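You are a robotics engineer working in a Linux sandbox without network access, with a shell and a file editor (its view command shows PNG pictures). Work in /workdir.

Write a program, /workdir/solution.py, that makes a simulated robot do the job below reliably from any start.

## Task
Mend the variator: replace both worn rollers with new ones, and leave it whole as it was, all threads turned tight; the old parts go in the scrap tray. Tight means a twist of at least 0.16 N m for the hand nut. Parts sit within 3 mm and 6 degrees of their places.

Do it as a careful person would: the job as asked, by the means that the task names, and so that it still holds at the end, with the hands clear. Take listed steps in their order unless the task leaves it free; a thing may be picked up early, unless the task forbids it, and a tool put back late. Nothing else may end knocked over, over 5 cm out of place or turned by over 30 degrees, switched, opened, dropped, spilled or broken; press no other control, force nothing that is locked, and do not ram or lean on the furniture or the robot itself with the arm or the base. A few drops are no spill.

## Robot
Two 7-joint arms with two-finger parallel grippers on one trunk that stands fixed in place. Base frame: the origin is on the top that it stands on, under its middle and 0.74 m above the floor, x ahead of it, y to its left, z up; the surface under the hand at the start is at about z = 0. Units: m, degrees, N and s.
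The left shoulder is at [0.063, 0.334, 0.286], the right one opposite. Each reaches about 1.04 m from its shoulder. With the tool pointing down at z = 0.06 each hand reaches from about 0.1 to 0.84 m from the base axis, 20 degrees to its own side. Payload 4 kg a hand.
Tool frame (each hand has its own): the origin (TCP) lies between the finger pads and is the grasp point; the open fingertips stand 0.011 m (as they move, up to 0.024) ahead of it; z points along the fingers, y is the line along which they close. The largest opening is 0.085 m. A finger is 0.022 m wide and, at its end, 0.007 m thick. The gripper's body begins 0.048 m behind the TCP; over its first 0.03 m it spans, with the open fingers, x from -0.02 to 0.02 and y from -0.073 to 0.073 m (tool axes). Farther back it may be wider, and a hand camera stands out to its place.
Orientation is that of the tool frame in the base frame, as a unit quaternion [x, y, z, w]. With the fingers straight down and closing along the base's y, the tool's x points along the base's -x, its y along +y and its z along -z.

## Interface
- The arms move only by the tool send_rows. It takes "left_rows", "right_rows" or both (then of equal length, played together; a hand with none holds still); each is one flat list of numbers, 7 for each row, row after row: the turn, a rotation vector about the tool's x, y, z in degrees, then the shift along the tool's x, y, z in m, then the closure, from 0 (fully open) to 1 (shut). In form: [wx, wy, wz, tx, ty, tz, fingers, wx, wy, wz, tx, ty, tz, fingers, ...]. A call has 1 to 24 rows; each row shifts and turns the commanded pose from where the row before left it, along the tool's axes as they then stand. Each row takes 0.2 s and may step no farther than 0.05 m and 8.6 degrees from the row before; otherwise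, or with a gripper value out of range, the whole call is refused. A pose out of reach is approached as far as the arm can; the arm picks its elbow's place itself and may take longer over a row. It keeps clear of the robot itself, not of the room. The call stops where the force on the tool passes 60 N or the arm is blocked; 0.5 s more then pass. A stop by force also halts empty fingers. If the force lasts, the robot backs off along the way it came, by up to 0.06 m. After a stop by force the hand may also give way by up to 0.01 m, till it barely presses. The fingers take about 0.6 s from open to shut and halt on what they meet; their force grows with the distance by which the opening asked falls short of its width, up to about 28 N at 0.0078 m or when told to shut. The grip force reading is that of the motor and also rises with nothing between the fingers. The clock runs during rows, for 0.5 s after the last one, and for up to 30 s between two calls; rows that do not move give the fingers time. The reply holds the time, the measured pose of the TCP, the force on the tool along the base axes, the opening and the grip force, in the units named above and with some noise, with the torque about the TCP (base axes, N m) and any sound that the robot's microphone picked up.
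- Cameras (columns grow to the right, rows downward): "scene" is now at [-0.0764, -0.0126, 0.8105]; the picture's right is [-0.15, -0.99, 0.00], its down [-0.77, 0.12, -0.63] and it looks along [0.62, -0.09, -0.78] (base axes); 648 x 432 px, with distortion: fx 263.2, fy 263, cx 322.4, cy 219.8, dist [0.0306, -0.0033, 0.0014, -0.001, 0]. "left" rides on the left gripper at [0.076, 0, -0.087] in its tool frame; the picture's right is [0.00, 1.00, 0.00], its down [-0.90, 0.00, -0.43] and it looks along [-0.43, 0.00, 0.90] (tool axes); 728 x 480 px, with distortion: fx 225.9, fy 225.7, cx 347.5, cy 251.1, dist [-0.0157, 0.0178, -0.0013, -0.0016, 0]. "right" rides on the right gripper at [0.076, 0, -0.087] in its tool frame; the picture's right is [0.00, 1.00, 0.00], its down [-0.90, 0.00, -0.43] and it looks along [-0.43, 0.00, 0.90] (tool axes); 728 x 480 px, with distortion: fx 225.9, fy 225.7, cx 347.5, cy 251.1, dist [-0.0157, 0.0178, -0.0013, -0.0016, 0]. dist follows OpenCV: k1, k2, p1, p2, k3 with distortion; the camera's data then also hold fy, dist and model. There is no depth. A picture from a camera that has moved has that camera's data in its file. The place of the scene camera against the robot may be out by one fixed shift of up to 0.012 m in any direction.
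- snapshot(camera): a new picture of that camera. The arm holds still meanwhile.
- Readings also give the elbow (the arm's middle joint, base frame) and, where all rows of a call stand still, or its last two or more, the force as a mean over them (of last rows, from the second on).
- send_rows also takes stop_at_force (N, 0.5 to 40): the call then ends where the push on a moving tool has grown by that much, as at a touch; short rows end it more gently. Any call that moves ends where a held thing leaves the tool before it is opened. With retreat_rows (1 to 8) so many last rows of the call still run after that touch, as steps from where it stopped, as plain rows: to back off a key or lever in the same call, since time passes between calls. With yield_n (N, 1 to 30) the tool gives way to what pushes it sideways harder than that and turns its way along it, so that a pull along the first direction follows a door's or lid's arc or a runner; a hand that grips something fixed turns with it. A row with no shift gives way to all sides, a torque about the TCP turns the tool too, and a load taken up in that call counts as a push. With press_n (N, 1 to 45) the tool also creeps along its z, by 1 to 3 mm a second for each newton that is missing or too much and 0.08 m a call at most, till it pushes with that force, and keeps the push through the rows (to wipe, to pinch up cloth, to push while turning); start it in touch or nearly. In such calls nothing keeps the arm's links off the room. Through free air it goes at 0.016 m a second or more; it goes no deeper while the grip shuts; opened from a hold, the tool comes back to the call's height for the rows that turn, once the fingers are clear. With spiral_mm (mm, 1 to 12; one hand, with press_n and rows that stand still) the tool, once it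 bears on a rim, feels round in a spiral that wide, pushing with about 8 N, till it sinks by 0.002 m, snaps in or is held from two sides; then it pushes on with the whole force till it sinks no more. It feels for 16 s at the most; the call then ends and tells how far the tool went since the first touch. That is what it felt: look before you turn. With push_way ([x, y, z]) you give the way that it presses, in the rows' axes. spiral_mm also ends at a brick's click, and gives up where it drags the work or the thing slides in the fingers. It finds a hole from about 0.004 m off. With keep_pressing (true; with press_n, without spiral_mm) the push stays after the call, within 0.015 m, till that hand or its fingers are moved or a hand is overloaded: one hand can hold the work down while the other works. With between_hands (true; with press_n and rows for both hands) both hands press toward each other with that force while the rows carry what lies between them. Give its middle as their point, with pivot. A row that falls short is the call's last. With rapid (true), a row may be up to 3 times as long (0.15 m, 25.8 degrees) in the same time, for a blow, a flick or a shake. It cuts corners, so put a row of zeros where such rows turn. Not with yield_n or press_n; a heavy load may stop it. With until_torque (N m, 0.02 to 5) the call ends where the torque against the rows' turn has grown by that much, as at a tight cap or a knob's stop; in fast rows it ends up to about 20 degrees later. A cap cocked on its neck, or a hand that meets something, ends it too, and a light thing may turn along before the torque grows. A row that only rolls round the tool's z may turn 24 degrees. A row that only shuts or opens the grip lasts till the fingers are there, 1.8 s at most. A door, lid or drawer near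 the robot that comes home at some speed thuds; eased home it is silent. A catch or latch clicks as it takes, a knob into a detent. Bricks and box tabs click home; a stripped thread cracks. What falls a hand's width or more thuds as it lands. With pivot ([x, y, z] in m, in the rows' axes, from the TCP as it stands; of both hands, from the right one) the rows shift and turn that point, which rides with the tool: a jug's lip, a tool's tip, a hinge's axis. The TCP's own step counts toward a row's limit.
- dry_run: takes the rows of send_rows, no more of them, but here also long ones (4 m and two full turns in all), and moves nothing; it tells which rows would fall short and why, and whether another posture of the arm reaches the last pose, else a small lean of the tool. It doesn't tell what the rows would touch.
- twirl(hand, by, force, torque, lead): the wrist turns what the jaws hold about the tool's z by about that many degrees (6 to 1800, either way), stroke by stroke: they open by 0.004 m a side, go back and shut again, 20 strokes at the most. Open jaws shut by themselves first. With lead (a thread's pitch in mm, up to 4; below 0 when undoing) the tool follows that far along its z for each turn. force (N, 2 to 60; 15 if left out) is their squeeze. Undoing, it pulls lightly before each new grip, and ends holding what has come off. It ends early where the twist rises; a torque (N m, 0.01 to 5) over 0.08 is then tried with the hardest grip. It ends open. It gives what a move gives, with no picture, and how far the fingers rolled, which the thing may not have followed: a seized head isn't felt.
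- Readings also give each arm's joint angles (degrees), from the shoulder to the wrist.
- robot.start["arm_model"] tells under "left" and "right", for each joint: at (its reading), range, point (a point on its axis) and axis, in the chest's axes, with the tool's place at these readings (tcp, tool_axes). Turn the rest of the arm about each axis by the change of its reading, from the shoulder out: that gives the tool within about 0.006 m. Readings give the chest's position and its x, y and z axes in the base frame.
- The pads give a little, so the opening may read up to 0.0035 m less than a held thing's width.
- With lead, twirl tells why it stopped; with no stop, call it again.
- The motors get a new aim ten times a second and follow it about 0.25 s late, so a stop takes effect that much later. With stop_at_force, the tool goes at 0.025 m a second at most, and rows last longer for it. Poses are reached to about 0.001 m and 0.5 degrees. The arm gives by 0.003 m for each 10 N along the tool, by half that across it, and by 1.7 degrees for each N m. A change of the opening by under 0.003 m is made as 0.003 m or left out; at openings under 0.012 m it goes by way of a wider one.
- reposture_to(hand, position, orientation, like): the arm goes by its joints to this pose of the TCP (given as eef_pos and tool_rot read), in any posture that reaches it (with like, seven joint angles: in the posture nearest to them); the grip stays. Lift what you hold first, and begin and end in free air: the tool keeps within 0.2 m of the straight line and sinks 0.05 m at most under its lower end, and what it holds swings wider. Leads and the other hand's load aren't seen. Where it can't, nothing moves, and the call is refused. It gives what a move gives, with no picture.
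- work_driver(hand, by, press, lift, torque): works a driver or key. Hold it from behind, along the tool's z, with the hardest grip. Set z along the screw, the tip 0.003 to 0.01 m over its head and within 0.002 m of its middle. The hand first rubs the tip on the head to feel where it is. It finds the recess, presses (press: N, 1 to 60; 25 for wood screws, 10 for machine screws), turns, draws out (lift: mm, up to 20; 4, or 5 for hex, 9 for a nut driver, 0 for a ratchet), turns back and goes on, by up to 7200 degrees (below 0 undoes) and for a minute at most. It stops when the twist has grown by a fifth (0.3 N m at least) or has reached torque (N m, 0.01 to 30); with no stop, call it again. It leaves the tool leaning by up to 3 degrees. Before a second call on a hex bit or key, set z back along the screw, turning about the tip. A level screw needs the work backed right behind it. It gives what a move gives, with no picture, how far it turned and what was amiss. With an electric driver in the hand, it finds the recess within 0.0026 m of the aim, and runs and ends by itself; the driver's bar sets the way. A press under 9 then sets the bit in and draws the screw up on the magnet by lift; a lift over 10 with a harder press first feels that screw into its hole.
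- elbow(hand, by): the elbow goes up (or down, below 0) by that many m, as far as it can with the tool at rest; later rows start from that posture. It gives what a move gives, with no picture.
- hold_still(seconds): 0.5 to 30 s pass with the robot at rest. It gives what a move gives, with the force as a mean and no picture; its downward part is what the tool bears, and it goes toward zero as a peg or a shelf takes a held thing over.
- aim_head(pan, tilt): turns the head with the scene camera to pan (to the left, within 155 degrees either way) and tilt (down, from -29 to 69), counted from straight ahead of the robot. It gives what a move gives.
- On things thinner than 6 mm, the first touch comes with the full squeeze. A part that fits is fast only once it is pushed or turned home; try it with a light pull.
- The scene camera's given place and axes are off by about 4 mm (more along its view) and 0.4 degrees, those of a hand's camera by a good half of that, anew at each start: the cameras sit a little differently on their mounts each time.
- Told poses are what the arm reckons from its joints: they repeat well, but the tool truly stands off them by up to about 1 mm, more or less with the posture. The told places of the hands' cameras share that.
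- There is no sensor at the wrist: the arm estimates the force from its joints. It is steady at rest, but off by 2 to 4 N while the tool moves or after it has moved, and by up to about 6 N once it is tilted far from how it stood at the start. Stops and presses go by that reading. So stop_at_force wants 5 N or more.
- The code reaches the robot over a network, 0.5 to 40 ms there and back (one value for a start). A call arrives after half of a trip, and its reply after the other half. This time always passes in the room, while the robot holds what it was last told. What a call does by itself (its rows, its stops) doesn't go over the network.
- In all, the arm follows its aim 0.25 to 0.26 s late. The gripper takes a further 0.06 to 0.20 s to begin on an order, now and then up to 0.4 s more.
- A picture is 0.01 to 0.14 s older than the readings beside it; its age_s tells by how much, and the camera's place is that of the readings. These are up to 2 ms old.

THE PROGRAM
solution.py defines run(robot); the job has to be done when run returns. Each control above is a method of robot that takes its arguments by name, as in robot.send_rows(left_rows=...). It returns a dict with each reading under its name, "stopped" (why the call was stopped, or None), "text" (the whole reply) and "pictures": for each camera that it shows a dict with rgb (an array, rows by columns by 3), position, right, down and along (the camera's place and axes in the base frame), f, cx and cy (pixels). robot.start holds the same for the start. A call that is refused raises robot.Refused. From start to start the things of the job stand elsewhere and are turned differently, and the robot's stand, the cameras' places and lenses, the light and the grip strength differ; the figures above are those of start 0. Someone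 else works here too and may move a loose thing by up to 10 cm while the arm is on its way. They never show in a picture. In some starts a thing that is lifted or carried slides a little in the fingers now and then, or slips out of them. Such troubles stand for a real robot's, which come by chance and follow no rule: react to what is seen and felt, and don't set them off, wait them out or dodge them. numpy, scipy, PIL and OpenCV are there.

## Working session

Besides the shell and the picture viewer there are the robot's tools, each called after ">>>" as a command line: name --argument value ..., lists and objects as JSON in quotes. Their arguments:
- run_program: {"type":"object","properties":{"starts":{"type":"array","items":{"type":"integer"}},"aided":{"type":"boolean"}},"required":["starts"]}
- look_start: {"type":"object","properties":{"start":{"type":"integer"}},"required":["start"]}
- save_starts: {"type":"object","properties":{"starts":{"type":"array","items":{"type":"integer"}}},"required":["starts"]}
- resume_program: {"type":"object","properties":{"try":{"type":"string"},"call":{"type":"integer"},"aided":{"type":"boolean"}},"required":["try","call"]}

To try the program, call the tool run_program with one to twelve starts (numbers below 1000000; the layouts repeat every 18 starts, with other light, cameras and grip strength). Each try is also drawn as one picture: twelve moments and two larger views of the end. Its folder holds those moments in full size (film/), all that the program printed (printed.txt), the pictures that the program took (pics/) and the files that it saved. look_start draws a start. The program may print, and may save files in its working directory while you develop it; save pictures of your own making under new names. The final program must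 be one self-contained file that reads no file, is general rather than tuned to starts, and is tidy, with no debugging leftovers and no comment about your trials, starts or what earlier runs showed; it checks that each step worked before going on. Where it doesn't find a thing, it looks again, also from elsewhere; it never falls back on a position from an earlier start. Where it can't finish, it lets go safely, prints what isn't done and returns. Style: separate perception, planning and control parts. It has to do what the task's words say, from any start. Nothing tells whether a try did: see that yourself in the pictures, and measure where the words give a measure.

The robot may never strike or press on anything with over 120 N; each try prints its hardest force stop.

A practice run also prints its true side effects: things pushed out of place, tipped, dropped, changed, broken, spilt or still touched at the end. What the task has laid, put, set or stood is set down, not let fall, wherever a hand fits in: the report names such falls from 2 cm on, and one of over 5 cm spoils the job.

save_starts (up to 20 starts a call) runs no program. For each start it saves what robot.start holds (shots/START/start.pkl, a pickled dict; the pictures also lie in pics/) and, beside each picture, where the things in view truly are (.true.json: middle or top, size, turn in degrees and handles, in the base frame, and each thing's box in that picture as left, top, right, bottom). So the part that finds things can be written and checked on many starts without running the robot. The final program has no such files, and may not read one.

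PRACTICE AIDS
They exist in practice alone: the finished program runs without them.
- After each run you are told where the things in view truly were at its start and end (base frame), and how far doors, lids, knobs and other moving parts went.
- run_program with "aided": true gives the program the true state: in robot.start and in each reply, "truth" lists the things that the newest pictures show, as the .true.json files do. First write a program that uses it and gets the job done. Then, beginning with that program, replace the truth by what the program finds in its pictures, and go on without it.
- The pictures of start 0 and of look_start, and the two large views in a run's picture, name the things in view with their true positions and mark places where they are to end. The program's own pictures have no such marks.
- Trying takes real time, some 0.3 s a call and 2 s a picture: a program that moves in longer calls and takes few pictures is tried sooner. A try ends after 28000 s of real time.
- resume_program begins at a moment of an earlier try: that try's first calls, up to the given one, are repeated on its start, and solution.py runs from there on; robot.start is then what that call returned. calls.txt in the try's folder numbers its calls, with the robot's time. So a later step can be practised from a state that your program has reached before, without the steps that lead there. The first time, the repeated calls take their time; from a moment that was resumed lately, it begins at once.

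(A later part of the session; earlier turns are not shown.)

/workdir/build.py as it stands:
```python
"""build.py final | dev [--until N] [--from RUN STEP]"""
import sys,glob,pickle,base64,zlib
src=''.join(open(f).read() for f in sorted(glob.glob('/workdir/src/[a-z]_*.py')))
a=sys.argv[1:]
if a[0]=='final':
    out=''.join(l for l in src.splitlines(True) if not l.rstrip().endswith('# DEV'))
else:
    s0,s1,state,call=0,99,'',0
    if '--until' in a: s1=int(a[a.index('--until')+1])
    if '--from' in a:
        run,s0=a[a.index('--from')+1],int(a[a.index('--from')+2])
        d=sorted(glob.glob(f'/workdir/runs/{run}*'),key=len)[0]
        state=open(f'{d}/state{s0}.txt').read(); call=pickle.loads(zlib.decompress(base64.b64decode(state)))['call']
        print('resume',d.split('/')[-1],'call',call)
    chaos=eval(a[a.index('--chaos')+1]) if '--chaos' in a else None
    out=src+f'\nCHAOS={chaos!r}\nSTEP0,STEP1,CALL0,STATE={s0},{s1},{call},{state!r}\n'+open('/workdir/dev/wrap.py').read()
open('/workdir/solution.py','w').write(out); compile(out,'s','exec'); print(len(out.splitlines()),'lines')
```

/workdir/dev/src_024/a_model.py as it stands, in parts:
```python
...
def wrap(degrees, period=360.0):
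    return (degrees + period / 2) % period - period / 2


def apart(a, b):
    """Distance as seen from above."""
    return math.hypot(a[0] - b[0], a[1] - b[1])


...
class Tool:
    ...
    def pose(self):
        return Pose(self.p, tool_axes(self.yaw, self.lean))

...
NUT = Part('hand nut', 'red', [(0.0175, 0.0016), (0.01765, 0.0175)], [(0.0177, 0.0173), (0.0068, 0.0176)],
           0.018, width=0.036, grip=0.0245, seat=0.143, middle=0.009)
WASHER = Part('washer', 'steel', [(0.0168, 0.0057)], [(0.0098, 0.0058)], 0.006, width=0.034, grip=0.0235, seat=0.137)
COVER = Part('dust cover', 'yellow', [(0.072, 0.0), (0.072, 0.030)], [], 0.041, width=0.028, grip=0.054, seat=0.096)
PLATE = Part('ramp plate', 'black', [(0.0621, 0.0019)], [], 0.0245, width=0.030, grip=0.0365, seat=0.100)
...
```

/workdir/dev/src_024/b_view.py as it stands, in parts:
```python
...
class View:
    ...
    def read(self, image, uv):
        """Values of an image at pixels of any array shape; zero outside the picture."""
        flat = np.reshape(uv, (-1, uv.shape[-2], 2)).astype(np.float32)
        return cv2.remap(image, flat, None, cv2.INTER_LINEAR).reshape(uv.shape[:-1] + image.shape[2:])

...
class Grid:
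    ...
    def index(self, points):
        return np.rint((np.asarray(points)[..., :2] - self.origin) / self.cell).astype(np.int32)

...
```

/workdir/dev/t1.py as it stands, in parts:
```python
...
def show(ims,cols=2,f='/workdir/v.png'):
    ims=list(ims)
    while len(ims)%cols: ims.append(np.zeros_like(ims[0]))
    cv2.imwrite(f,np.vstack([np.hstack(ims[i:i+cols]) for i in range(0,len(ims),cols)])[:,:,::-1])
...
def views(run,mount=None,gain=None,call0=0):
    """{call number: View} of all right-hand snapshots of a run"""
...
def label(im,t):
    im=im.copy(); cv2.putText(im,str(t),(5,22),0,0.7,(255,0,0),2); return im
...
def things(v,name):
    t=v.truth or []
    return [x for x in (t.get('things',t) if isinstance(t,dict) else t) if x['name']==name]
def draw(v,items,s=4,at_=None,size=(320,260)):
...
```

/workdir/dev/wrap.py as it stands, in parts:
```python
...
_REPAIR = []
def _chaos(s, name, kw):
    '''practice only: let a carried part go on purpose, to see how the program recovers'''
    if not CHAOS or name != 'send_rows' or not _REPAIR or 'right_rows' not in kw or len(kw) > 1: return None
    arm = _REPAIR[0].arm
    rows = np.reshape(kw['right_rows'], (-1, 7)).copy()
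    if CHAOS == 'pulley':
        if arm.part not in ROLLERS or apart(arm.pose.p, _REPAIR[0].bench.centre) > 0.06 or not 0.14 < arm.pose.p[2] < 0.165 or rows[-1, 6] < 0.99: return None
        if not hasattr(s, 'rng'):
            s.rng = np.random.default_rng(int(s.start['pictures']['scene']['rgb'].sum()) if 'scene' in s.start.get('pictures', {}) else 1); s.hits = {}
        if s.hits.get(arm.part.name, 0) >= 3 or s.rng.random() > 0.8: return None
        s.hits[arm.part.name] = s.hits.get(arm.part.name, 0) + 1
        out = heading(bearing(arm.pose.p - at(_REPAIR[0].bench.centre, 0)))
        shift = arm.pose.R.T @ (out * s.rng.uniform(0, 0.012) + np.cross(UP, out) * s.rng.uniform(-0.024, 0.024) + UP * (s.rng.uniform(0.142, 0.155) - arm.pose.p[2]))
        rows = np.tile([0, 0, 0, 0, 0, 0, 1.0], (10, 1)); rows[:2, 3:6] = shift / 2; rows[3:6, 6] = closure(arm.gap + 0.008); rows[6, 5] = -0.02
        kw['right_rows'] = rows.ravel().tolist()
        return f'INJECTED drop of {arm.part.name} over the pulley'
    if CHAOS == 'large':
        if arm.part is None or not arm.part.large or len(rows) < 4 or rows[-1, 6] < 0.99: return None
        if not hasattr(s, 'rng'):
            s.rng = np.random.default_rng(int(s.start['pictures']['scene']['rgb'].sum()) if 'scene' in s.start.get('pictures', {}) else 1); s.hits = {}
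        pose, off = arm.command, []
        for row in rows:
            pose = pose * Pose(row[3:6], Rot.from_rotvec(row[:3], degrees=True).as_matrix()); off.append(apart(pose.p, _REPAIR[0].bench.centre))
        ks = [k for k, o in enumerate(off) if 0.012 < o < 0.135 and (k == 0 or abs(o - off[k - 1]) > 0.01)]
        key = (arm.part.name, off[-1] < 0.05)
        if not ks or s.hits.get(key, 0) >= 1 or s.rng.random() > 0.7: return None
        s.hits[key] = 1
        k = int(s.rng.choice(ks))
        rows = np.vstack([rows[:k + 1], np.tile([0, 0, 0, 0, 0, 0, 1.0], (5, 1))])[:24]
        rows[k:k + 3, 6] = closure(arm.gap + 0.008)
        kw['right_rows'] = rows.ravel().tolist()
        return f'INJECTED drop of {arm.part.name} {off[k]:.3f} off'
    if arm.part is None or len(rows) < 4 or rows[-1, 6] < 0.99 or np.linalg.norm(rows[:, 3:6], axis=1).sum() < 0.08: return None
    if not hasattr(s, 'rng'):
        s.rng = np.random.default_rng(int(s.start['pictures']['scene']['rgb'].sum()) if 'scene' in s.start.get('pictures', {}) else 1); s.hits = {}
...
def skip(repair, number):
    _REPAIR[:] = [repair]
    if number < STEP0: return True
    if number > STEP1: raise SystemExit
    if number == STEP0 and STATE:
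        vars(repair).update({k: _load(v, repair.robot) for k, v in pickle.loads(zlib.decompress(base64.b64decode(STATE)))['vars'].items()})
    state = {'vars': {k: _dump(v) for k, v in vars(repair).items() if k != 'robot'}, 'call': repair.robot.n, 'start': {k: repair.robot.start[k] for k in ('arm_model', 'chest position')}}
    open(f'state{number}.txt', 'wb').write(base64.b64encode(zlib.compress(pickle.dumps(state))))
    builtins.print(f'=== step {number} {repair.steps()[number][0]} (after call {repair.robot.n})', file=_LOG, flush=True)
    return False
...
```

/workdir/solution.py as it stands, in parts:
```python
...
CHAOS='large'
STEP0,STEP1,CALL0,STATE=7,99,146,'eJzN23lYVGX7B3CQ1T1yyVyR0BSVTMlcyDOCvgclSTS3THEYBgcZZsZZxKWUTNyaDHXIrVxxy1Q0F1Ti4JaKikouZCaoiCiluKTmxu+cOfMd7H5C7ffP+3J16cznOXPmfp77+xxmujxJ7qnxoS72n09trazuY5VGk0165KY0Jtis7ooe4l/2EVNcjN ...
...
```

>>> resume_program --try "027_start4" --call 146 --aided true

```text
start 4: the program ran to its end; ended at 550 s after 173 calls; force stops 0; side effects: none; picture: runs/028_start4/film.png
truly, at the start (base frame, m): fan pulley middle [0.52, -0.23, 0.053], turned 0.0 degrees; sliding pulley middle [0.52, -0.23, 0.089], turned 0.0 degrees; variator roller middle [0.652, -0.221, 0.02], turned -120.0 degrees; variator roller middle [0.698, -0.235, 0.02], turned -57.0 degrees; dust cover middle [0.52, -0.23, 0.116], turned 0.0 degrees; clamp washer middle [0.52, -0.23, 0.14], turned 0.0 degrees; hand nut middle [0.52, -0.23, 0.152], turned 0.0 degrees; scrap top [0.79, -0.08, 0.013], turned 0.0 degrees; variator leaflet middle [0.511, 0.148, 0.133], turned 7.0 degrees; variator stand middle [0.52, -0.23, 0.082], turned 0.0 degrees; variator board middle [0.52, -0.155, 0.011], turned 0.0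 degrees
truly, at the end (base frame, m): fan pulley middle [0.519, -0.23, 0.053], turned 0.0 degrees; sliding pulley middle [0.519, -0.231, 0.089], turned 0.0 degrees; variator roller middle [0.538, -0.199, 0.093], turned -120.0 degrees; variator roller middle [0.501, -0.263, 0.094], turned -120.0 degrees; dust cover middle [0.519, -0.23, 0.116], turned 70.0 degrees; clamp washer middle [0.519, -0.23, 0.14], turned 0.0 degrees; hand nut middle [0.519, -0.23, 0.152], turned 78.0 degrees; worn roller middle [0.809, -0.08, 0.025], turned 0.0 degrees; worn roller middle [0.776, -0.081, 0.024], turned 180.0 degrees; scrap top [0.789, -0.08, 0.013], turned 0.0 degrees; scrap tray middle [0.789, -0.08, 0.024], turned 0.0 degrees; variator leaflet middle [0.511, 0.148, 0.133], turned 7.0 degrees; variator board middle [0.519, -0.155, 0.011], turned 0.0 degrees; variator stand middle [0.519, -0.23, 0.082], turned 0.0 degrees
Trying again: the ramp plate slipped out of the fingers.
Trying again: the dust cover slipped out of the fingers.
The variator is mended.
```

```bash
cd /workdir; python - <<'E'
s=open('dev/wrap.py').read()
s=s.replace("""    if not CHAOS or name != 'send_rows' or not _REPAIR or 'right_rows' not in kw or len(kw) > 1: return None
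""","""    if CHAOS == 'miss':
        if name != 'send_rows' or 'stop_at_force' not in kw or not _REPAIR: return None
        arm, rows = _REPAIR[0].arm, np.reshape(kw['right_rows'], (-1, 7)).copy()
        if arm.part not in (PLATE, COVER, WASHER, NUT) or arm.part in _REPAIR[0].bench.stack or apart(arm.pose.p, _REPAIR[0].bench.centre) > 0.03 or rows[0, 5] < 0: return None
        if not hasattr(s, 'rng'): s.rng = 1; s.hits = {}
        n = s.hits[arm.part.name] = s.hits.get(arm.part.name, 0) + 1
        if n == 1: rows[0, 4] += 0.008
        if n == 2 and arm.part is not NUT: rows[:, 3:5] = 0
        kw['right_rows'] = rows.ravel().tolist()
        return None
    if not CHAOS or name != 'send_rows' or not _REPAIR or 'right_rows' not in kw or len(kw) > 1: return None
""")
open('dev/wrap.py','w').write(s)
E
python build.py dev --from 027_start4 7 --chaos "'miss'"
```

```text
resume 027_start4 call 146
2293 lines
```

>>> resume_program --try "027_start4" --call 146 --aided true

```text
start 4: the program ran to its end; ended at 541 s after 168 calls; force stops 0; side effects: none; picture: runs/029_start4/film.png
truly, at the start (base frame, m): fan pulley middle [0.52, -0.23, 0.053], turned 0.0 degrees; sliding pulley middle [0.52, -0.23, 0.089], turned 0.0 degrees; variator roller middle [0.652, -0.221, 0.02], turned -120.0 degrees; variator roller middle [0.698, -0.235, 0.02], turned -57.0 degrees; dust cover middle [0.52, -0.23, 0.116], turned 0.0 degrees; clamp washer middle [0.52, -0.23, 0.14], turned 0.0 degrees; hand nut middle [0.52, -0.23, 0.152], turned 0.0 degrees; scrap top [0.79, -0.08, 0.013], turned 0.0 degrees; variator leaflet middle [0.511, 0.148, 0.133], turned 7.0 degrees; variator stand middle [0.52, -0.23, 0.082], turned 0.0 degrees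; variator board middle [0.52, -0.155, 0.011], turned 0.0 degrees
truly, at the end (base frame, m): fan pulley middle [0.519, -0.229, 0.053], turned 0.0 degrees; sliding pulley middle [0.519, -0.229, 0.089], turned -2.0 degrees; dust cover middle [0.519, -0.229, 0.116], turned -145.0 degrees; clamp washer middle [0.519, -0.229, 0.14], turned -1.0 degrees; hand nut middle [0.519, -0.23, 0.152], turned 64.0 degrees; worn roller middle [0.809, -0.08, 0.025], turned 0.0 degrees; worn roller middle [0.776, -0.08, 0.024], turned 180.0 degrees; scrap top [0.79, -0.08, 0.013], turned 0.0 degrees; variator leaflet middle [0.511, 0.148, 0.133], turned 7.0 degrees; variator board middle [0.519, -0.155, 0.011], turned 0.0 degrees; variator stand middle [0.519, -0.23, 0.082], turned 0.0 degrees; scrap tray middle [0.79, -0.08, 0.024], turned 0.0 degrees
Trying again: the ramp plate did not come down on its seat.
Trying again: the dust cover did not come down on its seat.
Trying again: the washer did not come down on its seat.
The variator is mended.
```

```bash
cd /workdir; awk '/=== step 10/{f=1} f' runs/029_start4/log.txt | grep -v "loose \|variator <\|T variator\|T worn" | cut -c1-190 | sed -n 8,34p; grep "tighten" runs/029_start4/log.txt
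```

```text
244 390.3 send 1  [627.9, -87.7, 34.5] y-90.0 g36.0 F[-0.1, 0.0, 1.4] Tz-0.02 j-19,55  
245 394.4 send 18  [518.6, -229.7, 196.2] y-7.7 g36.0 F[0.6, 0.4, 1.1] Tz-0.27 j-45,137  
246 snap 
      T hand nut [518, -229, 180] yaw 79.0 tilt 0
    hold hand nut <[-0.3, -0.0, 25.5] ax[-0.1, -0.0] sp90.0> -> <[1.1, 0.5, 25.5] ax[-0.1, -0.0] sp90.0>
247 395.2 send 1  [520.1, -230.2, 186.5] y-7.7 g36.0 F[-0.6, -1.3, 1.2] Tz-0.24 j-44,136  
248 397.2 send 7 stop_=6.0 [521.0, -222.2, 180.4] y-7.7 g36.0 F[-1.0, -1.7, 0.6] Tz-0.23 j-44,135  stopped in row 7 (right hand): the force on the tool changed by as muc
    nut touch True [1.5, 7.8, 0.9]
249 402.5 send 24  [519.9, -230.0, 178.8] y-174.5 g35.6 F[5.0, -3.5, -5.9] Tz-0.05 j-2,-7  
250 407.4 send 22  [519.4, -230.1, 177.9] y32.2 g35.6 F[0.0, -5.0, -6.4] Tz-0.08 j37,-140  
251 409.0 send 4 stop_=6.0 [519.4, -230.0, 177.9] y32.3 g35.6 F[-0.9, -3.4, 0.2] Tz-0.15 j37,-140  stopped in row 4 (right hand): the force on the tool changed by as muc
252 409.7 send 1  [519.4, -230.0, 177.9] y32.3 g35.6 F[-2.0, -5.9, -0.9] Tz-0.12 j37,-140  
253 416.0 send 24  [520.4, -228.7, 178.9] y-7.2 g47.5 F[-0.4, -1.6, 0.6] Tz-0.2 j-46,135  
254 416.7 send 1  [519.2, -229.1, 176.6] y-7.5 g47.5 F[-0.1, -1.2, -0.2] Tz-0.26 j-46,135  
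255 419.8 send 24 until=0.25 [519.4, -229.7, 176.8] y-61.4 g35.3 F[0.3, -1.8, 1.1] Tz-0.14 j-31,90  stopped in row 6 (right hand): the torque grew by the amount asked; th
    stroke False -61.44 0 -0.14 0.1519
256 420.9 send 3  [519.4, -229.7, 176.8] y-69.2 g35.3 F[0.2, -2.2, -0.3] Tz-0.01 j-29,84  
257 422.0 send 3  [519.4, -229.7, 176.8] y-77.3 g35.3 F[0.1, -2.5, 1.1] Tz-0.14 j-27,77  
258 423.1 send 3  [519.5, -229.7, 176.7] y-85.5 g35.3 F[0.2, -1.2, 0.2] Tz-0.03 j-24,70  
259 424.2 send 3  [519.5, -229.7, 176.7] y-93.3 g35.3 F[0.9, -1.1, 1.2] Tz0.09 j-22,63  
260 425.3 send 3  [519.5, -229.7, 176.7] y-101.4 g35.3 F[-0.7, -1.9, 1.4] Tz-0.22 j-20,56  
261 426.9 send 4  [519.1, -229.9, 176.7] y-109.4 g47.2 F[1.2, -1.6, 0.5] Tz-0.06 j-18,49  
262 428.0 send 3  [519.4, -230.0, 176.8] y-117.5 g47.2 F[-0.1, -1.9, 0.7] Tz-0.02 j-16,42  
263 429.1 send 3  [519.3, -229.8, 176.6] y-125.6 g47.2 F[-0.9, -2.4, 2.1] Tz-0.03 j-14,35  
    tighten [-0.04604 0.078 -0.1127] [-0.0127 -0.02366 -0.0596]
264 431.4 send 9  [519.3, -229.8, 177.7] y-7.3 g47.2 F[0.6, -1.2, 1.0] Tz0.03 j-45,136  
265 432.1 send 1  [519.0, -229.1, 176.2] y-7.6 g47.2 F[0.1, -1.6, 0.0] Tz0.0 j-45,136  
    tighten [-0.04604 0.078 -0.1127] [-0.0127 -0.02366 -0.0596]
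    tighten [0.04382 -0.02154 0.01136] [-0.05851 -0.01685 -0.09058]
    tighten [0.1141 0.2544 0.4824] [-0.06876 -0.04767 -0.004283]
    tighten [0.3886 0.34 0.4522] [-0.03288 -0.06819 0.04645]
```

```bash
cd /workdir; cp -r src dev/src_029; python - <<'E'
s=open('dev/wrap.py').read()
s=s.replace("""    if CHAOS == 'large':
        if arm.part is None or not arm.part.large or len(rows) < 4 or rows[-1, 6] < 0.99: return None""","""    if CHAOS in ('large', 'small'):
        if arm.part not in ((COVER, PLATE) if CHAOS == 'large' else (NUT, WASHER)) or len(rows) < 4 or rows[-1, 6] < 0.99: return None""")
s=s.replace("if 0.012 < o < 0.135 and","if (0.012 < o < 0.135 if CHAOS == 'large' else 0.045 < o < 0.10) and")
s=s.replace("if not ks or s.hits.get(key, 0) >= 1 or s.rng.random() > 0.7: return None\n        s.hits[key] = 1","if not ks or s.hits.get(key, 0) >= (1 if CHAOS == 'large' else 2) or s.rng.random() > (0.7 if CHAOS == 'large' else 1): return None\n        s.hits[key] = s.hits.get(key, 0) + 1")
s=s.replace("    if number < STEP0: return True\n","    if number < STEP0 or (ONLY and number not in ONLY): return True\n")
open('dev/wrap.py','w').write(s)
s=open('build.py').read()
s=s.replace("    out=src+f'\\nCHAOS","    only=eval(a[a.index('--only')+1]) if '--only' in a else None\n    out=src+f'\\nONLY={only!r}\\nCHAOS")
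open('build.py','w').write(s)
E
python build.py dev --only 0,1,10 --chaos "'small'"
```

```text
2294 lines
```

>>> run_program --starts '[1,5,8,9,10,12]' --aided true

```text
start 1: the program ran to its end; ended at 303 s after 130 calls; force stops 0; side effects: none; picture: runs/030_start1/film.png
truly, at the start (base frame, m): fan pulley middle [0.52, -0.23, 0.053], turned 0.0 degrees; sliding pulley middle [0.52, -0.23, 0.089], turned 0.0 degrees; variator roller middle [0.444, -0.349, 0.009], turned -33.0 degrees; variator roller middle [0.698, -0.306, 0.021], turned -115.0 degrees; dust cover middle [0.52, -0.23, 0.116], turned 0.0 degrees; clamp washer middle [0.52, -0.23, 0.14], turned 0.0 degrees; hand nut middle [0.52, -0.23, 0.152], turned 0.0 degrees; scrap top [0.79, -0.08, 0.013], turned 0.0 degrees; variator leaflet middle [0.607, 0.155, 0.133], turned 1.0 degrees; variator board middle [0.52, -0.155, 0.011], turned 0.0 degrees; variator stand middle [0.52, -0.23, 0.082], turned 0.0 degrees
truly, at the end (base frame, m): fan pulley middle [0.52, -0.229, 0.053], turned 0.0 degrees; sliding pulley middle [0.52, -0.229, 0.089], turned 0.0 degrees; variator roller middle [0.444, -0.349, 0.009], turned -33.0 degrees; variator roller middle [0.699, -0.304, 0.02], turned -115.0 degrees; dust cover middle [0.52, -0.23, 0.116], turned 0.0 degrees; clamp washer middle [0.52, -0.23, 0.14], turned 0.0 degrees; hand nut middle [0.52, -0.229, 0.152], turned -171.0 degrees; scrap top [0.79, -0.08, 0.013], turned 0.0 degrees; variator stand middle [0.52, -0.229, 0.082], turned 0.0 degrees; variator board middle [0.52, -0.155, 0.011], turned 0.0 degrees; scrap tray middle [0.79, -0.08, 0.024], turned 0.0 degrees; variator leaflet middle [0.607, 0.155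, 0.133], turned 1.0 degrees
Trying again: the hand nut slipped out of the fingers.
Trying again: the arm was stopped on its way.
Trying again: the hand nut slipped out of the fingers.
Trying again: the hand nut slipped out of the fingers.
The variator is mended.

start 5: the program ran to its end; ended at 344 s after 169 calls; force stops 0; side effects: none; picture: runs/030_start5/film.png
truly, at the start (base frame, m): fan pulley middle [0.47, -0.23, 0.053], turned 0.0 degrees; sliding pulley middle [0.47, -0.23, 0.089], turned 0.0 degrees; variator roller middle [0.586, -0.158, 0.02], turned -70.0 degrees; variator roller middle [0.665, -0.305, 0.02], turned 44.0 degrees; dust cover middle [0.47, -0.23, 0.116], turned 0.0 degrees; clamp washer middle [0.47, -0.23, 0.14], turned 0.0 degrees; hand nut middle [0.47, -0.23, 0.152], turned 0.0 degrees; scrap top [0.74, -0.08, 0.013], turned 0.0 degrees; variator stand middle [0.47, -0.23, 0.082], turned 0.0 degrees; variator leaflet middle [0.538, 0.154, 0.133], turned -1.0 degrees; variator board middle [0.47, -0.155, 0.011], turned 0.0 degrees
truly, at the end (base frame, m): fan pulley middle [0.471, -0.231, 0.053], turned 0.0 degrees; sliding pulley middle [0.471, -0.231, 0.089], turned 0.0 degrees; variator roller middle [0.587, -0.159, 0.02], turned -70.0 degrees; variator roller middle [0.713, -0.295, 0.021], turned -134.0 degrees; dust cover middle [0.471, -0.231, 0.116], turned -2.0 degrees; clamp washer middle [0.471, -0.231, 0.14], turned -2.0 degrees; hand nut middle [0.471, -0.231, 0.152], turned 128.0 degrees; scrap top [0.741, -0.081, 0.013], turned 0.0 degrees; variator stand middle [0.471, -0.231, 0.082], turned 0.0 degrees; variator board middle [0.471, -0.156, 0.011], turned 0.0 degrees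; variator leaflet middle [0.538, 0.154, 0.133], turned -1.0 degrees; scrap tray middle [0.741, -0.081, 0.024], turned 0.0 degrees
Trying again: the hand nut slipped out of the fingers.
Trying again: the hand nut slipped out of the fingers.
Trying again: the hand nut slipped out of the fingers.
Trying again: the hand nut has turned in the fingers.
Trying again: the hand nut slipped out of the fingers.
The variator is mended.

start 8: the program ran to its end; ended at 260 s after 132 calls; force stops 0; side effects: none; picture: runs/030_start8/film.png
truly, at the start (base frame, m): fan pulley middle [0.52, -0.23, 0.053], turned 0.0 degrees; sliding pulley middle [0.52, -0.23, 0.089], turned 0.0 degrees; variator roller middle [0.708, -0.286, 0.02], turned -68.0 degrees; variator roller middle [0.726, -0.155, 0.02], turned 61.0 degrees; dust cover middle [0.52, -0.23, 0.116], turned 0.0 degrees; clamp washer middle [0.52, -0.23, 0.14], turned 0.0 degrees; hand nut middle [0.52, -0.23, 0.152], turned 0.0 degrees; scrap top [0.79, -0.08, 0.013], turned 0.0 degrees; variator leaflet middle [0.564, 0.125, 0.133], turned -1.0 degrees; variator stand middle [0.52, -0.23, 0.082], turned 0.0 degrees; variator board middle [0.52, -0.155, 0.011], turned 0.0 degrees
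truly, at the end (base frame, m): fan pulley middle [0.52, -0.23, 0.053], turned 0.0 degrees; sliding pulley middle [0.52, -0.23, 0.089], turned 0.0 degrees; variator roller middle [0.707, -0.287, 0.02], turned -68.0 degrees; variator roller middle [0.726, -0.155, 0.02], turned 61.0 degrees; dust cover middle [0.52, -0.23, 0.116], turned 0.0 degrees; clamp washer middle [0.519, -0.231, 0.14], turned 0.0 degrees; hand nut middle [0.063, -0.009, 0.018], turned -10.0 degrees; scrap top [0.79, -0.08, 0.013], turned 0.0 degrees
Trying again: the hand nut slipped out of the fingers.
Trying again: the arm was stopped on its way.
Trying again: the hand nut slipped out of the fingers.
Trying again: the arm was stopped on its way.
Trying again: the arm was stopped on its way.
Trying again: the arm was stopped on its way.
Trying again: the arm was stopped on its way.
Trying again: the arm was stopped on its way.
Trying again: the arm was stopped on its way.
Trying again: the arm was stopped on its way.
Trying again: the arm was stopped on its way.
Trying again: the arm was stopped on its way.
Could not screw the hand nut tight: the arm was stopped on its way. Not done: screw the hand nut tight; check the whole.

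start 9: the program ran to its end; ended at 347 s after 215 calls; force stops 0; side effects: none; picture: runs/030_start9/film.png
truly, at the start (base frame, m): fan pulley middle [0.52, -0.23, 0.053], turned 0.0 degrees; sliding pulley middle [0.52, -0.23, 0.089], turned 0.0 degrees; variator roller middle [0.719, -0.249, 0.02], turned 180.0 degrees; variator roller middle [0.714, -0.302, 0.02], turned 110.0 degrees; dust cover middle [0.52, -0.23, 0.116], turned 0.0 degrees; clamp washer middle [0.52, -0.23, 0.14], turned 0.0 degrees; hand nut middle [0.52, -0.23, 0.152], turned 0.0 degrees; scrap top [0.79, -0.08, 0.013], turned 0.0 degrees; variator stand middle [0.52, -0.23, 0.082], turned 0.0 degrees; variator leaflet middle [0.576, 0.137, 0.133], turned 4.0 degrees
truly, at the end (base frame, m): fan pulley middle [0.52, -0.231, 0.053], turned 0.0 degrees; sliding pulley middle [0.52, -0.231, 0.089], turned 0.0 degrees; variator roller middle [0.719, -0.25, 0.02], turned 180.0 degrees; variator roller middle [0.714, -0.302, 0.02], turned 110.0 degrees; dust cover middle [0.52, -0.231, 0.116], turned 0.0 degrees; clamp washer middle [0.52, -0.231, 0.14], turned 0.0 degrees; hand nut middle [0.63, -0.094, 0.018], turned -55.0 degrees; scrap top [0.79, -0.081, 0.013], turned 0.0 degrees; variator board middle [0.52, -0.155, 0.011], turned 0.0 degrees; scrap tray middle [0.79, -0.081, 0.024], turned 0.0 degrees; variator leaflet middle [0.576, 0.137, 0.133], turned 4.0 degrees; variator stand middle [0.52, -0.231, 0.082], turned 0.0 degrees
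Trying again: the hand nut slipped out of the fingers.
Trying again: the hand nut slipped out of the fingers.
Trying again: the hand nut slipped out of the fingers.
Trying again: the hand nut slipped out of the fingers.
Trying again: the hand nut did not meet the spindle.
Trying again: the hand nut did not meet the spindle.
Trying again: the hand nut did not meet the spindle.
Trying again: the hand nut did not meet the spindle.
Trying again: the hand nut has turned in the fingers.
Trying again: the hand nut did not meet the spindle.
Trying again: the hand nut did not meet the spindle.
Trying again: the hand nut did not meet the spindle.
Could not screw the hand nut tight: the hand nut did not meet the spindle. Not done: screw the hand nut tight; check the whole.

start 10: the program ran to its end; ended at 307 s after 141 calls; force stops 0; side effects: none; picture: runs/030_start10/film.png
truly, at the start (base frame, m): fan pulley middle [0.52, -0.23, 0.053], turned 0.0 degrees; sliding pulley middle [0.52, -0.23, 0.089], turned 0.0 degrees; variator roller middle [0.623, -0.229, 0.02], turned -160.0 degrees; variator roller middle [0.685, -0.175, 0.02], turned -143.0 degrees; dust cover middle [0.52, -0.23, 0.116], turned 0.0 degrees; clamp washer middle [0.52, -0.23, 0.14], turned 0.0 degrees; hand nut middle [0.52, -0.23, 0.152], turned 0.0 degrees; scrap top [0.79, -0.08, 0.013], turned 0.0 degrees; variator leaflet middle [0.514, 0.163, 0.133], turned 12.0 degrees; variator board middle [0.52, -0.155, 0.011], turned 0.0 degrees; variator stand middle [0.52, -0.23, 0.082], turned 0.0 degrees
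truly, at the end (base frame, m): fan pulley middle [0.52, -0.229, 0.053], turned 0.0 degrees; sliding pulley middle [0.52, -0.229, 0.089], turned 0.0 degrees; variator roller middle [0.623, -0.229, 0.02], turned -160.0 degrees; variator roller middle [0.685, -0.174, 0.02], turned -143.0 degrees; dust cover middle [0.52, -0.229, 0.116], turned 0.0 degrees; clamp washer middle [0.52, -0.229, 0.14], turned 0.0 degrees; hand nut middle [0.52, -0.229, 0.152], turned 94.0 degrees; scrap top [0.79, -0.08, 0.013], turned 0.0 degrees; variator stand middle [0.52, -0.229, 0.082], turned 0.0 degrees; variator board middle [0.52, -0.155, 0.011], turned 0.0 degrees; scrap tray middle [0.79, -0.08, 0.024], turned 0.0 degrees; variator leaflet middle [0.514, 0.163, 0.133], turned 12.0 degrees
Trying again: the hand nut slipped out of the fingers.
Trying again: the hand nut slipped out of the fingers.
Trying again: the hand nut slipped out of the fingers.
The variator is mended.

start 12: the program ran to its end; ended at 355 s after 178 calls; force stops 0; side effects: none; picture: runs/030_start12/film.png
truly, at the start (base frame, m): fan pulley middle [0.52, -0.23, 0.053], turned 0.0 degrees; sliding pulley middle [0.52, -0.23, 0.089], turned 0.0 degrees; variator roller middle [0.676, -0.138, 0.021], turned -62.0 degrees; variator roller middle [0.631, -0.346, 0.009], turned -169.0 degrees; dust cover middle [0.52, -0.23, 0.116], turned 0.0 degrees; clamp washer middle [0.52, -0.23, 0.14], turned 0.0 degrees; hand nut middle [0.52, -0.23, 0.152], turned 0.0 degrees; scrap top [0.79, -0.08, 0.013], turned 0.0 degrees; variator leaflet middle [0.586, 0.151, 0.133], turned 2.0 degrees; variator stand middle [0.52, -0.23, 0.082], turned 0.0 degrees; variator board middle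 [0.52, -0.155, 0.011], turned 0.0 degrees
truly, at the end (base frame, m): fan pulley middle [0.52, -0.231, 0.053], turned 0.0 degrees; sliding pulley middle [0.52, -0.231, 0.089], turned 0.0 degrees; variator roller middle [0.677, -0.141, 0.021], turned -61.0 degrees; variator roller middle [0.631, -0.346, 0.009], turned -169.0 degrees; dust cover middle [0.52, -0.231, 0.116], turned -1.0 degrees; clamp washer middle [0.52, -0.231, 0.14], turned -1.0 degrees; hand nut middle [0.52, -0.231, 0.152], turned -45.0 degrees; scrap top [0.79, -0.081, 0.013], turned 0.0 degrees; variator stand middle [0.52, -0.231, 0.082], turned 0.0 degrees; variator board middle [0.52, -0.156, 0.011], turned 0.0 degrees; scrap tray middle [0.79, -0.081, 0.024], turned 0.0 degrees; variator leaflet middle [0.586, 0.151, 0.133], turned 2.0 degrees
Trying again: the hand nut slipped out of the fingers.
Trying again: the hand nut slipped out of the fingers.
Trying again: the hand nut slipped out of the fingers.
Trying again: the hand nut slipped out of the fingers.
Trying again: the hand nut slipped out of the fingers.
Trying again: the fingers did not get hold of the hand nut.
The variator is mended.
```

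```bash
cd /workdir; for s in 1 5 8 9 10 12; do echo "== $s"; grep "T hand nut" runs/030_start$s/log.txt | awk '{printf "%s%s%s t%s | ",$4,$5,$6,$10}'; echo; done; grep -m3 -B3 "arm was stopped" runs/030_start1/log.txt | cut -c1-330;  grep -m2 -B4 "arm was stopped" runs/030_start8/log.txt | cut -c1-330
```

```text
== 1
[551,-188,135] t0 | [630,-105,18] t0 | [552,-195,135] t0 | [551,-195,135] t0 | [521,-229,179] t1 | [520,-229,152] t0 | 
== 5
[521,-136,18] t180 | [552,-101,18] t180 | [559,-74,18] t180 | [504,-172,135] t180 | [504,-173,135] t180 | [469,-231,180] t171 | [645,-405,9] t0 | [469,-231,178] t0 | [471,-231,152] t0 | 
== 8
[561,-182,135] t0 | [629,-93,18] t0 | [63,-9,18] t90 | 
== 9
[562,-183,135] t0 | [579,-112,18] t180 | [629,-94,18] t180 | [552,-55,18] t180 | [539,-128,18] t180 | [557,-92,18] t180 | [521,-232,179] t180 | [622,-273,207] t180 | [631,-92,18] t180 | [519,-234,180] t177 | [621,-273,209] t180 | [630,-93,18] t180 | [518,-232,181] t178 | [621,-272,208] t180 | [630,-93,18] t180 | [518,-232,180] t177 | [622,-273,208] t180 | [631,-94,18] t180 | [518,-233,180] t172 | [620,-272,206] t172 | [642,-152,18] t180 | [521,-233,178] t179 | [622,-272,208] t180 | [630,-93,18] t180 | [520,-233,179] t180 | [622,-272,207] t180 | [631,-93,18] t180 | [518,-233,181] t177 | 
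== 10
[577,-122,18] t180 | [572,-86,18] t180 | [617,-87,18] t180 | [580,-141,18] t0 | [592,-99,18] t0 | [600,-100,18] t0 | [522,-229,179] t1 | [520,-229,152] t0 | 
== 12
[548,-192,135] t0 | [566,-199,135] t0 | [631,-69,18] t0 | [539,-22,18] t180 | [509,-103,18] t0 | [519,-104,18] t0 | [521,-80,18] t0 | [518,-232,177] t0 | [520,-231,152] t0 | 
47 128.0 send 1  [551.0, -186.4, 150.2] y-90.0 g35.7 F[0.0, 0.9, 1.8] Tz0.0 j-24,60  
    lay hand nut T<[628.8, -91.1, 33.7] y-90.0 l-0.7>
48 130.4 send 7  [566.6, -167.2, 162.6] y-90.0 g35.0 F[0.8, 0.2, 2.7] Tz-0.14 j-24,59  INJECTED drop of hand nut 0.078 off
!!! Trying again: the arm was stopped on its way.
44 125.7 send 5 stop_=6.0 [560.3, -182.9, 149.9] y-90.1 g50.0 F[-0.6, 0.3, 2.6] Tz0.12 j-24,60  
45 127.3 send 1  [560.4, -182.9, 150.3] y-90.1 g35.6 F[-0.6, 0.5, 2.9] Tz0.12 j-24,60  
    lay hand nut T<[629.8, -94.3, 33.9] y-90.0 l-0.6>
46 129.5 send 6  [560.0, -182.8, 163.7] y-90.2 g35.6 F[-0.9, 2.0, -0.5] Tz-0.07 j-24,61  INJECTED drop of hand nut 0.063 off
!!! Trying again: the arm was stopped on its way.
--
    loose hand nut [[<[82.3, -2.8, 38.4] ax[-9.9, -56.4] sp-160.3> 0.8673]]
    search hand nut [<[82.3, -2.8, 38.4] ax[-9.9, -56.4] sp-160.3>]
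    pick hand nut <[82.3, -2.8, 38.4] ax[-9.9, -56.4] sp-160.3> None
105 237.9 send 12  [20.7, -20.1, 195.1] y-167.1 g43.9 F[-0.5, 3.0, 1.7] Tz-0.04 j4,-83 cpu0.6  right hand out of reach, approached as far as the arm can: row 11 (row 11: the arm would meet the robot's body; short by 0.014 m and 3.0 degrees)
!!! Trying again: the arm was stopped on its way.
```

```bash
cd /workdir; grep -m1 -B40 -A22 "did not meet" runs/030_start9/log.txt | grep -v "loose " | cut -c1-200
```

```text
73 155.8 send 1  [552.0, -54.2, 55.7] y-90.2 g49.9 F[-0.4, -0.9, 2.5] Tz-0.1 j-19,47  
74 157.3 send 5 stop_=6.0 [552.2, -54.4, 32.8] y-90.2 g49.9 F[0.5, -0.4, 3.0] Tz0.04 j-19,47  
75 159.1 send 1  [552.0, -54.5, 33.3] y-90.2 g35.5 F[0.5, -0.1, 2.3] Tz-0.02 j-19,47  
76 163.3 send 16  [537.4, -135.3, 192.3] y-52.6 g0.0 F[0.1, 0.4, 0.0] Tz0.01 j-32,89  INJECTED drop of hand nut 0.098 off heard: thud
!!! Trying again: the hand nut slipped out of the fingers.
77 164.4 send 1  [537.4, -135.3, 192.3] y-52.6 g32.0 F[0.1, 0.4, 0.0] Tz0.0 j-32,89  
78 165.3 send 2  [536.9, -135.2, 212.7] y-52.6 g32.0 F[-0.7, -0.6, 0.3] Tz-0.08 j-33,90  
79 166.4 send 3  [584.2, -195.7, 212.3] y-52.7 g32.0 F[-0.4, -1.2, 1.2] Tz-0.01 j-32,98  
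80 snap 
      T hand nut [539, -128, 18] yaw -104.0 tilt 180
    search hand nut [<[538.8, -129.2, 9.0] ax[-0.0, 0.0] sp-0.0>]
    pick hand nut <[538.8, -129.2, 9.0] ax[-0.0, 0.0] sp-0.0> G(T<[538.8, -126.5, 34.7] y-90.0 l-7.0> cost=107)
81 168.8 send 8  [538.4, -125.9, 79.2] y-90.0 g49.9 F[-0.8, -0.6, 1.4] Tz-0.01 j-17,48  
82 snap 
    pick hand nut <[539.4, -129.9, 5.6] ax[-0.3, 3.6] sp1.6> G(T<[539.4, -124.5, 32.1] y-90.0 l-14.0> cost=114)
83 170.0 send 1  [539.4, -124.8, 54.5] y-89.7 g49.9 F[1.6, 0.5, 0.8] Tz-0.13 j-13,43  
84 171.5 send 5 stop_=6.0 [539.0, -124.6, 32.3] y-90.2 g49.9 F[1.1, -0.1, 3.1] Tz0.02 j-13,42  
85 172.6 send 1  [538.8, -123.3, 34.4] y-90.1 g35.5 F[-1.0, 1.1, 5.8] Tz-0.11 j-13,42  
    lay hand nut T<[557.5, -89.2, 38.2] y-90.0 l-10.0>
86 173.9 send 4  [557.6, -89.0, 58.7] y-90.2 g35.5 F[-0.6, -0.4, 1.7] Tz-0.11 j-15,44  
87 175.5 send 5 stop_=6.0 [557.1, -89.1, 35.9] y-90.1 g35.5 F[0.7, 0.5, 1.8] Tz0.0 j-15,44  
88 176.4 send 1  [557.1, -89.1, 35.8] y-90.1 g49.3 F[0.7, 0.3, 1.7] Tz0.0 j-15,44  
89 177.5 send 3  [556.9, -89.1, 66.2] y-90.1 g49.3 F[-0.7, -0.6, 0.1] Tz-0.01 j-16,45  
    pick hand nut <[557.1, -93.8, 9.0] ax[0.0, 0.0] sp1.6> G(T<[557.1, -93.8, 33.5] y-90.0 l0.0> cost=0)
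90 178.6 send 3  [558.0, -94.1, 78.8] y-89.9 g49.3 F[-0.4, -0.7, 1.2] Tz-0.17 j-21,51  
91 snap 
      T hand nut [557, -92, 18] yaw -104.0 tilt 180
    pick hand nut <[556.9, -91.7, 8.9] ax[-0.0, 0.0] sp-0.0> G(T<[556.9, -91.7, 33.4] y-90.0 l0.0> cost=0)
92 179.4 send 1  [556.6, -91.6, 54.7] y-90.0 g49.3 F[0.0, 0.0, 1.9] Tz-0.03 j-20,50  
93 180.9 send 5 stop_=6.0 [557.0, -91.4, 33.1] y-89.9 g49.3 F[0.3, 1.1, 3.0] Tz0.05 j-20,50  
94 182.5 send 1  [557.0, -91.8, 33.9] y-89.9 g35.5 F[0.3, 1.1, 2.4] Tz0.01 j-20,50  
95 186.7 send 18  [519.8, -231.7, 195.0] y-7.7 g35.5 F[0.0, -0.9, 1.1] Tz-0.14 j-48,136  
96 snap 
      T hand nut [521, -232, 179] yaw -21.0 tilt 180
    hold hand nut <[0.0, -0.0, 25.0] ax[0.2, -0.0] sp90.1> -> <[-1.6, -1.5, 27.4] ax[0.6, -0.0] sp90.1>
    variator <[519.6, -232.0, 96.0] ax[-0.0, 0.0] sp0.0> [519.3, -231.7]
97 187.5 send 1  [517.9, -230.4, 188.1] y-7.6 g35.5 F[-0.5, -0.9, 1.5] Tz-0.06 j-47,135  
98 189.4 send 7 stop_=6.0 [518.4, -230.2, 175.4] y-8.1 g35.5 F[-0.4, -0.2, 1.2] Tz-0.06 j-47,134  
    nut touch False [0.4, -0.2, -6.0]
!!! Trying again: the hand nut did not meet the spindle.
99 190.3 send 2  [518.4, -230.2, 195.8] y-8.1 g35.5 F[-0.8, -0.6, 0.9] Tz-0.14 j-48,135  
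100 191.8 send 5  [621.4, -272.5, 223.3] y-28.1 g35.5 F[-1.1, 0.2, 2.0] Tz-0.2 j-40,128  
101 snap 
      T hand nut [622, -273, 207] yaw -42.0 tilt 180
    hold hand nut <[-1.6, -1.5, 27.4] ax[0.6, -0.0] sp90.1> -> <[-2.8, -1.5, 27.6] ax[1.0, -0.1] sp90.1>
    variator <[519.6, -232.5, 95.9] ax[-0.0, -0.0] sp0.0> [519.5, -232.4]
    lay hand nut T<[630.9, -91.7, 36.7] y-90.0 l1.0>
102 195.0 send 12  [631.4, -92.0, 57.0] y-90.2 g35.5 F[-0.4, 0.5, 2.9] Tz-0.09 j-21,56  
103 196.5 send 5 stop_=6.0 [630.8, -91.8, 33.9] y-90.2 g35.5 F[-0.6, 1.4, 2.1] Tz0.04 j-21,55  
104 197.4 send 1  [631.0, -91.8, 35.0] y-90.2 g49.3 F[-0.8, 0.9, 1.8] Tz-0.02 j-21,56  
105 198.3 send 2  [630.7, -91.6, 65.2] y-90.2 g49.3 F[0.2, -0.5, 0.8] Tz-0.17 j-22,56  
    pick hand nut <[629.4, -94.1, 9.0] ax[0.0, -0.0] sp-0.2> G(T<[629.4, -94.1, 33.5] y-90.0 l0.0> cost=0)
106 199.2 send 2  [629.4, -93.6, 78.3] y-90.1 g49.3 F[0.0, -0.4, 0.3] Tz-0.09 j-21,56  
107 snap 
      T hand nut [631, -92, 18] yaw -103.0 tilt 180
    pick hand nut <[630.9, -92.3, 6.8] ax[0.9, -3.9] sp-0.4> G(T<[630.9, -92.3, 31.3] y-90.0 l0.0> cost=0)
108 200.3 send 1  [631.1, -91.6, 53.2] y-90.1 g49.3 F[0.6, -0.1, 1.2] Tz-0.08 j-21,55  
109 201.8 send 5 stop_=6.0 [631.2, -92.6, 30.8] y-90.1 g49.3 F[-0.9, -0.4, 0.8] Tz-0.05 j-20,55  
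110 202.9 send 1  [631.6, -92.3, 32.5] y-89.7 g35.5 F[-1.0, -0.2, 2.9] Tz-0.03 j-20,56  
111 207.2 send 19  [518.7, -233.6, 194.8] y-8.0 g35.5 F[0.6, -0.1, 1.6] Tz-0.05 j-47,134  
112 snap 
```

```bash
cd /workdir; cat > dev/q5.py <<'E'
exec(open('/workdir/dev/t1.py').read())
ims=[]
for run in ('030_start9','030_start10','030_start5','030_start12'):
    V=views(run); got={0:[],180:[]}
    for k,v in V.items():
        t=things(v,'hand nut')
        if t and t[0]['centre'][2]<0.03 and t[0]['tilt'] in got and np.linalg.norm(v.camera.p-t[0]['centre'])<0.19:
            got[t[0]['tilt']].append(label(draw(v,[],6,t[0]['centre'],(220,200)),f"{run[4:]} {k} t{t[0]['tilt']}"))
    ims+=got[0][:1]+got[180][:2]
show(ims,4)
E
python dev/q5.py
```

```text
(no output)
```

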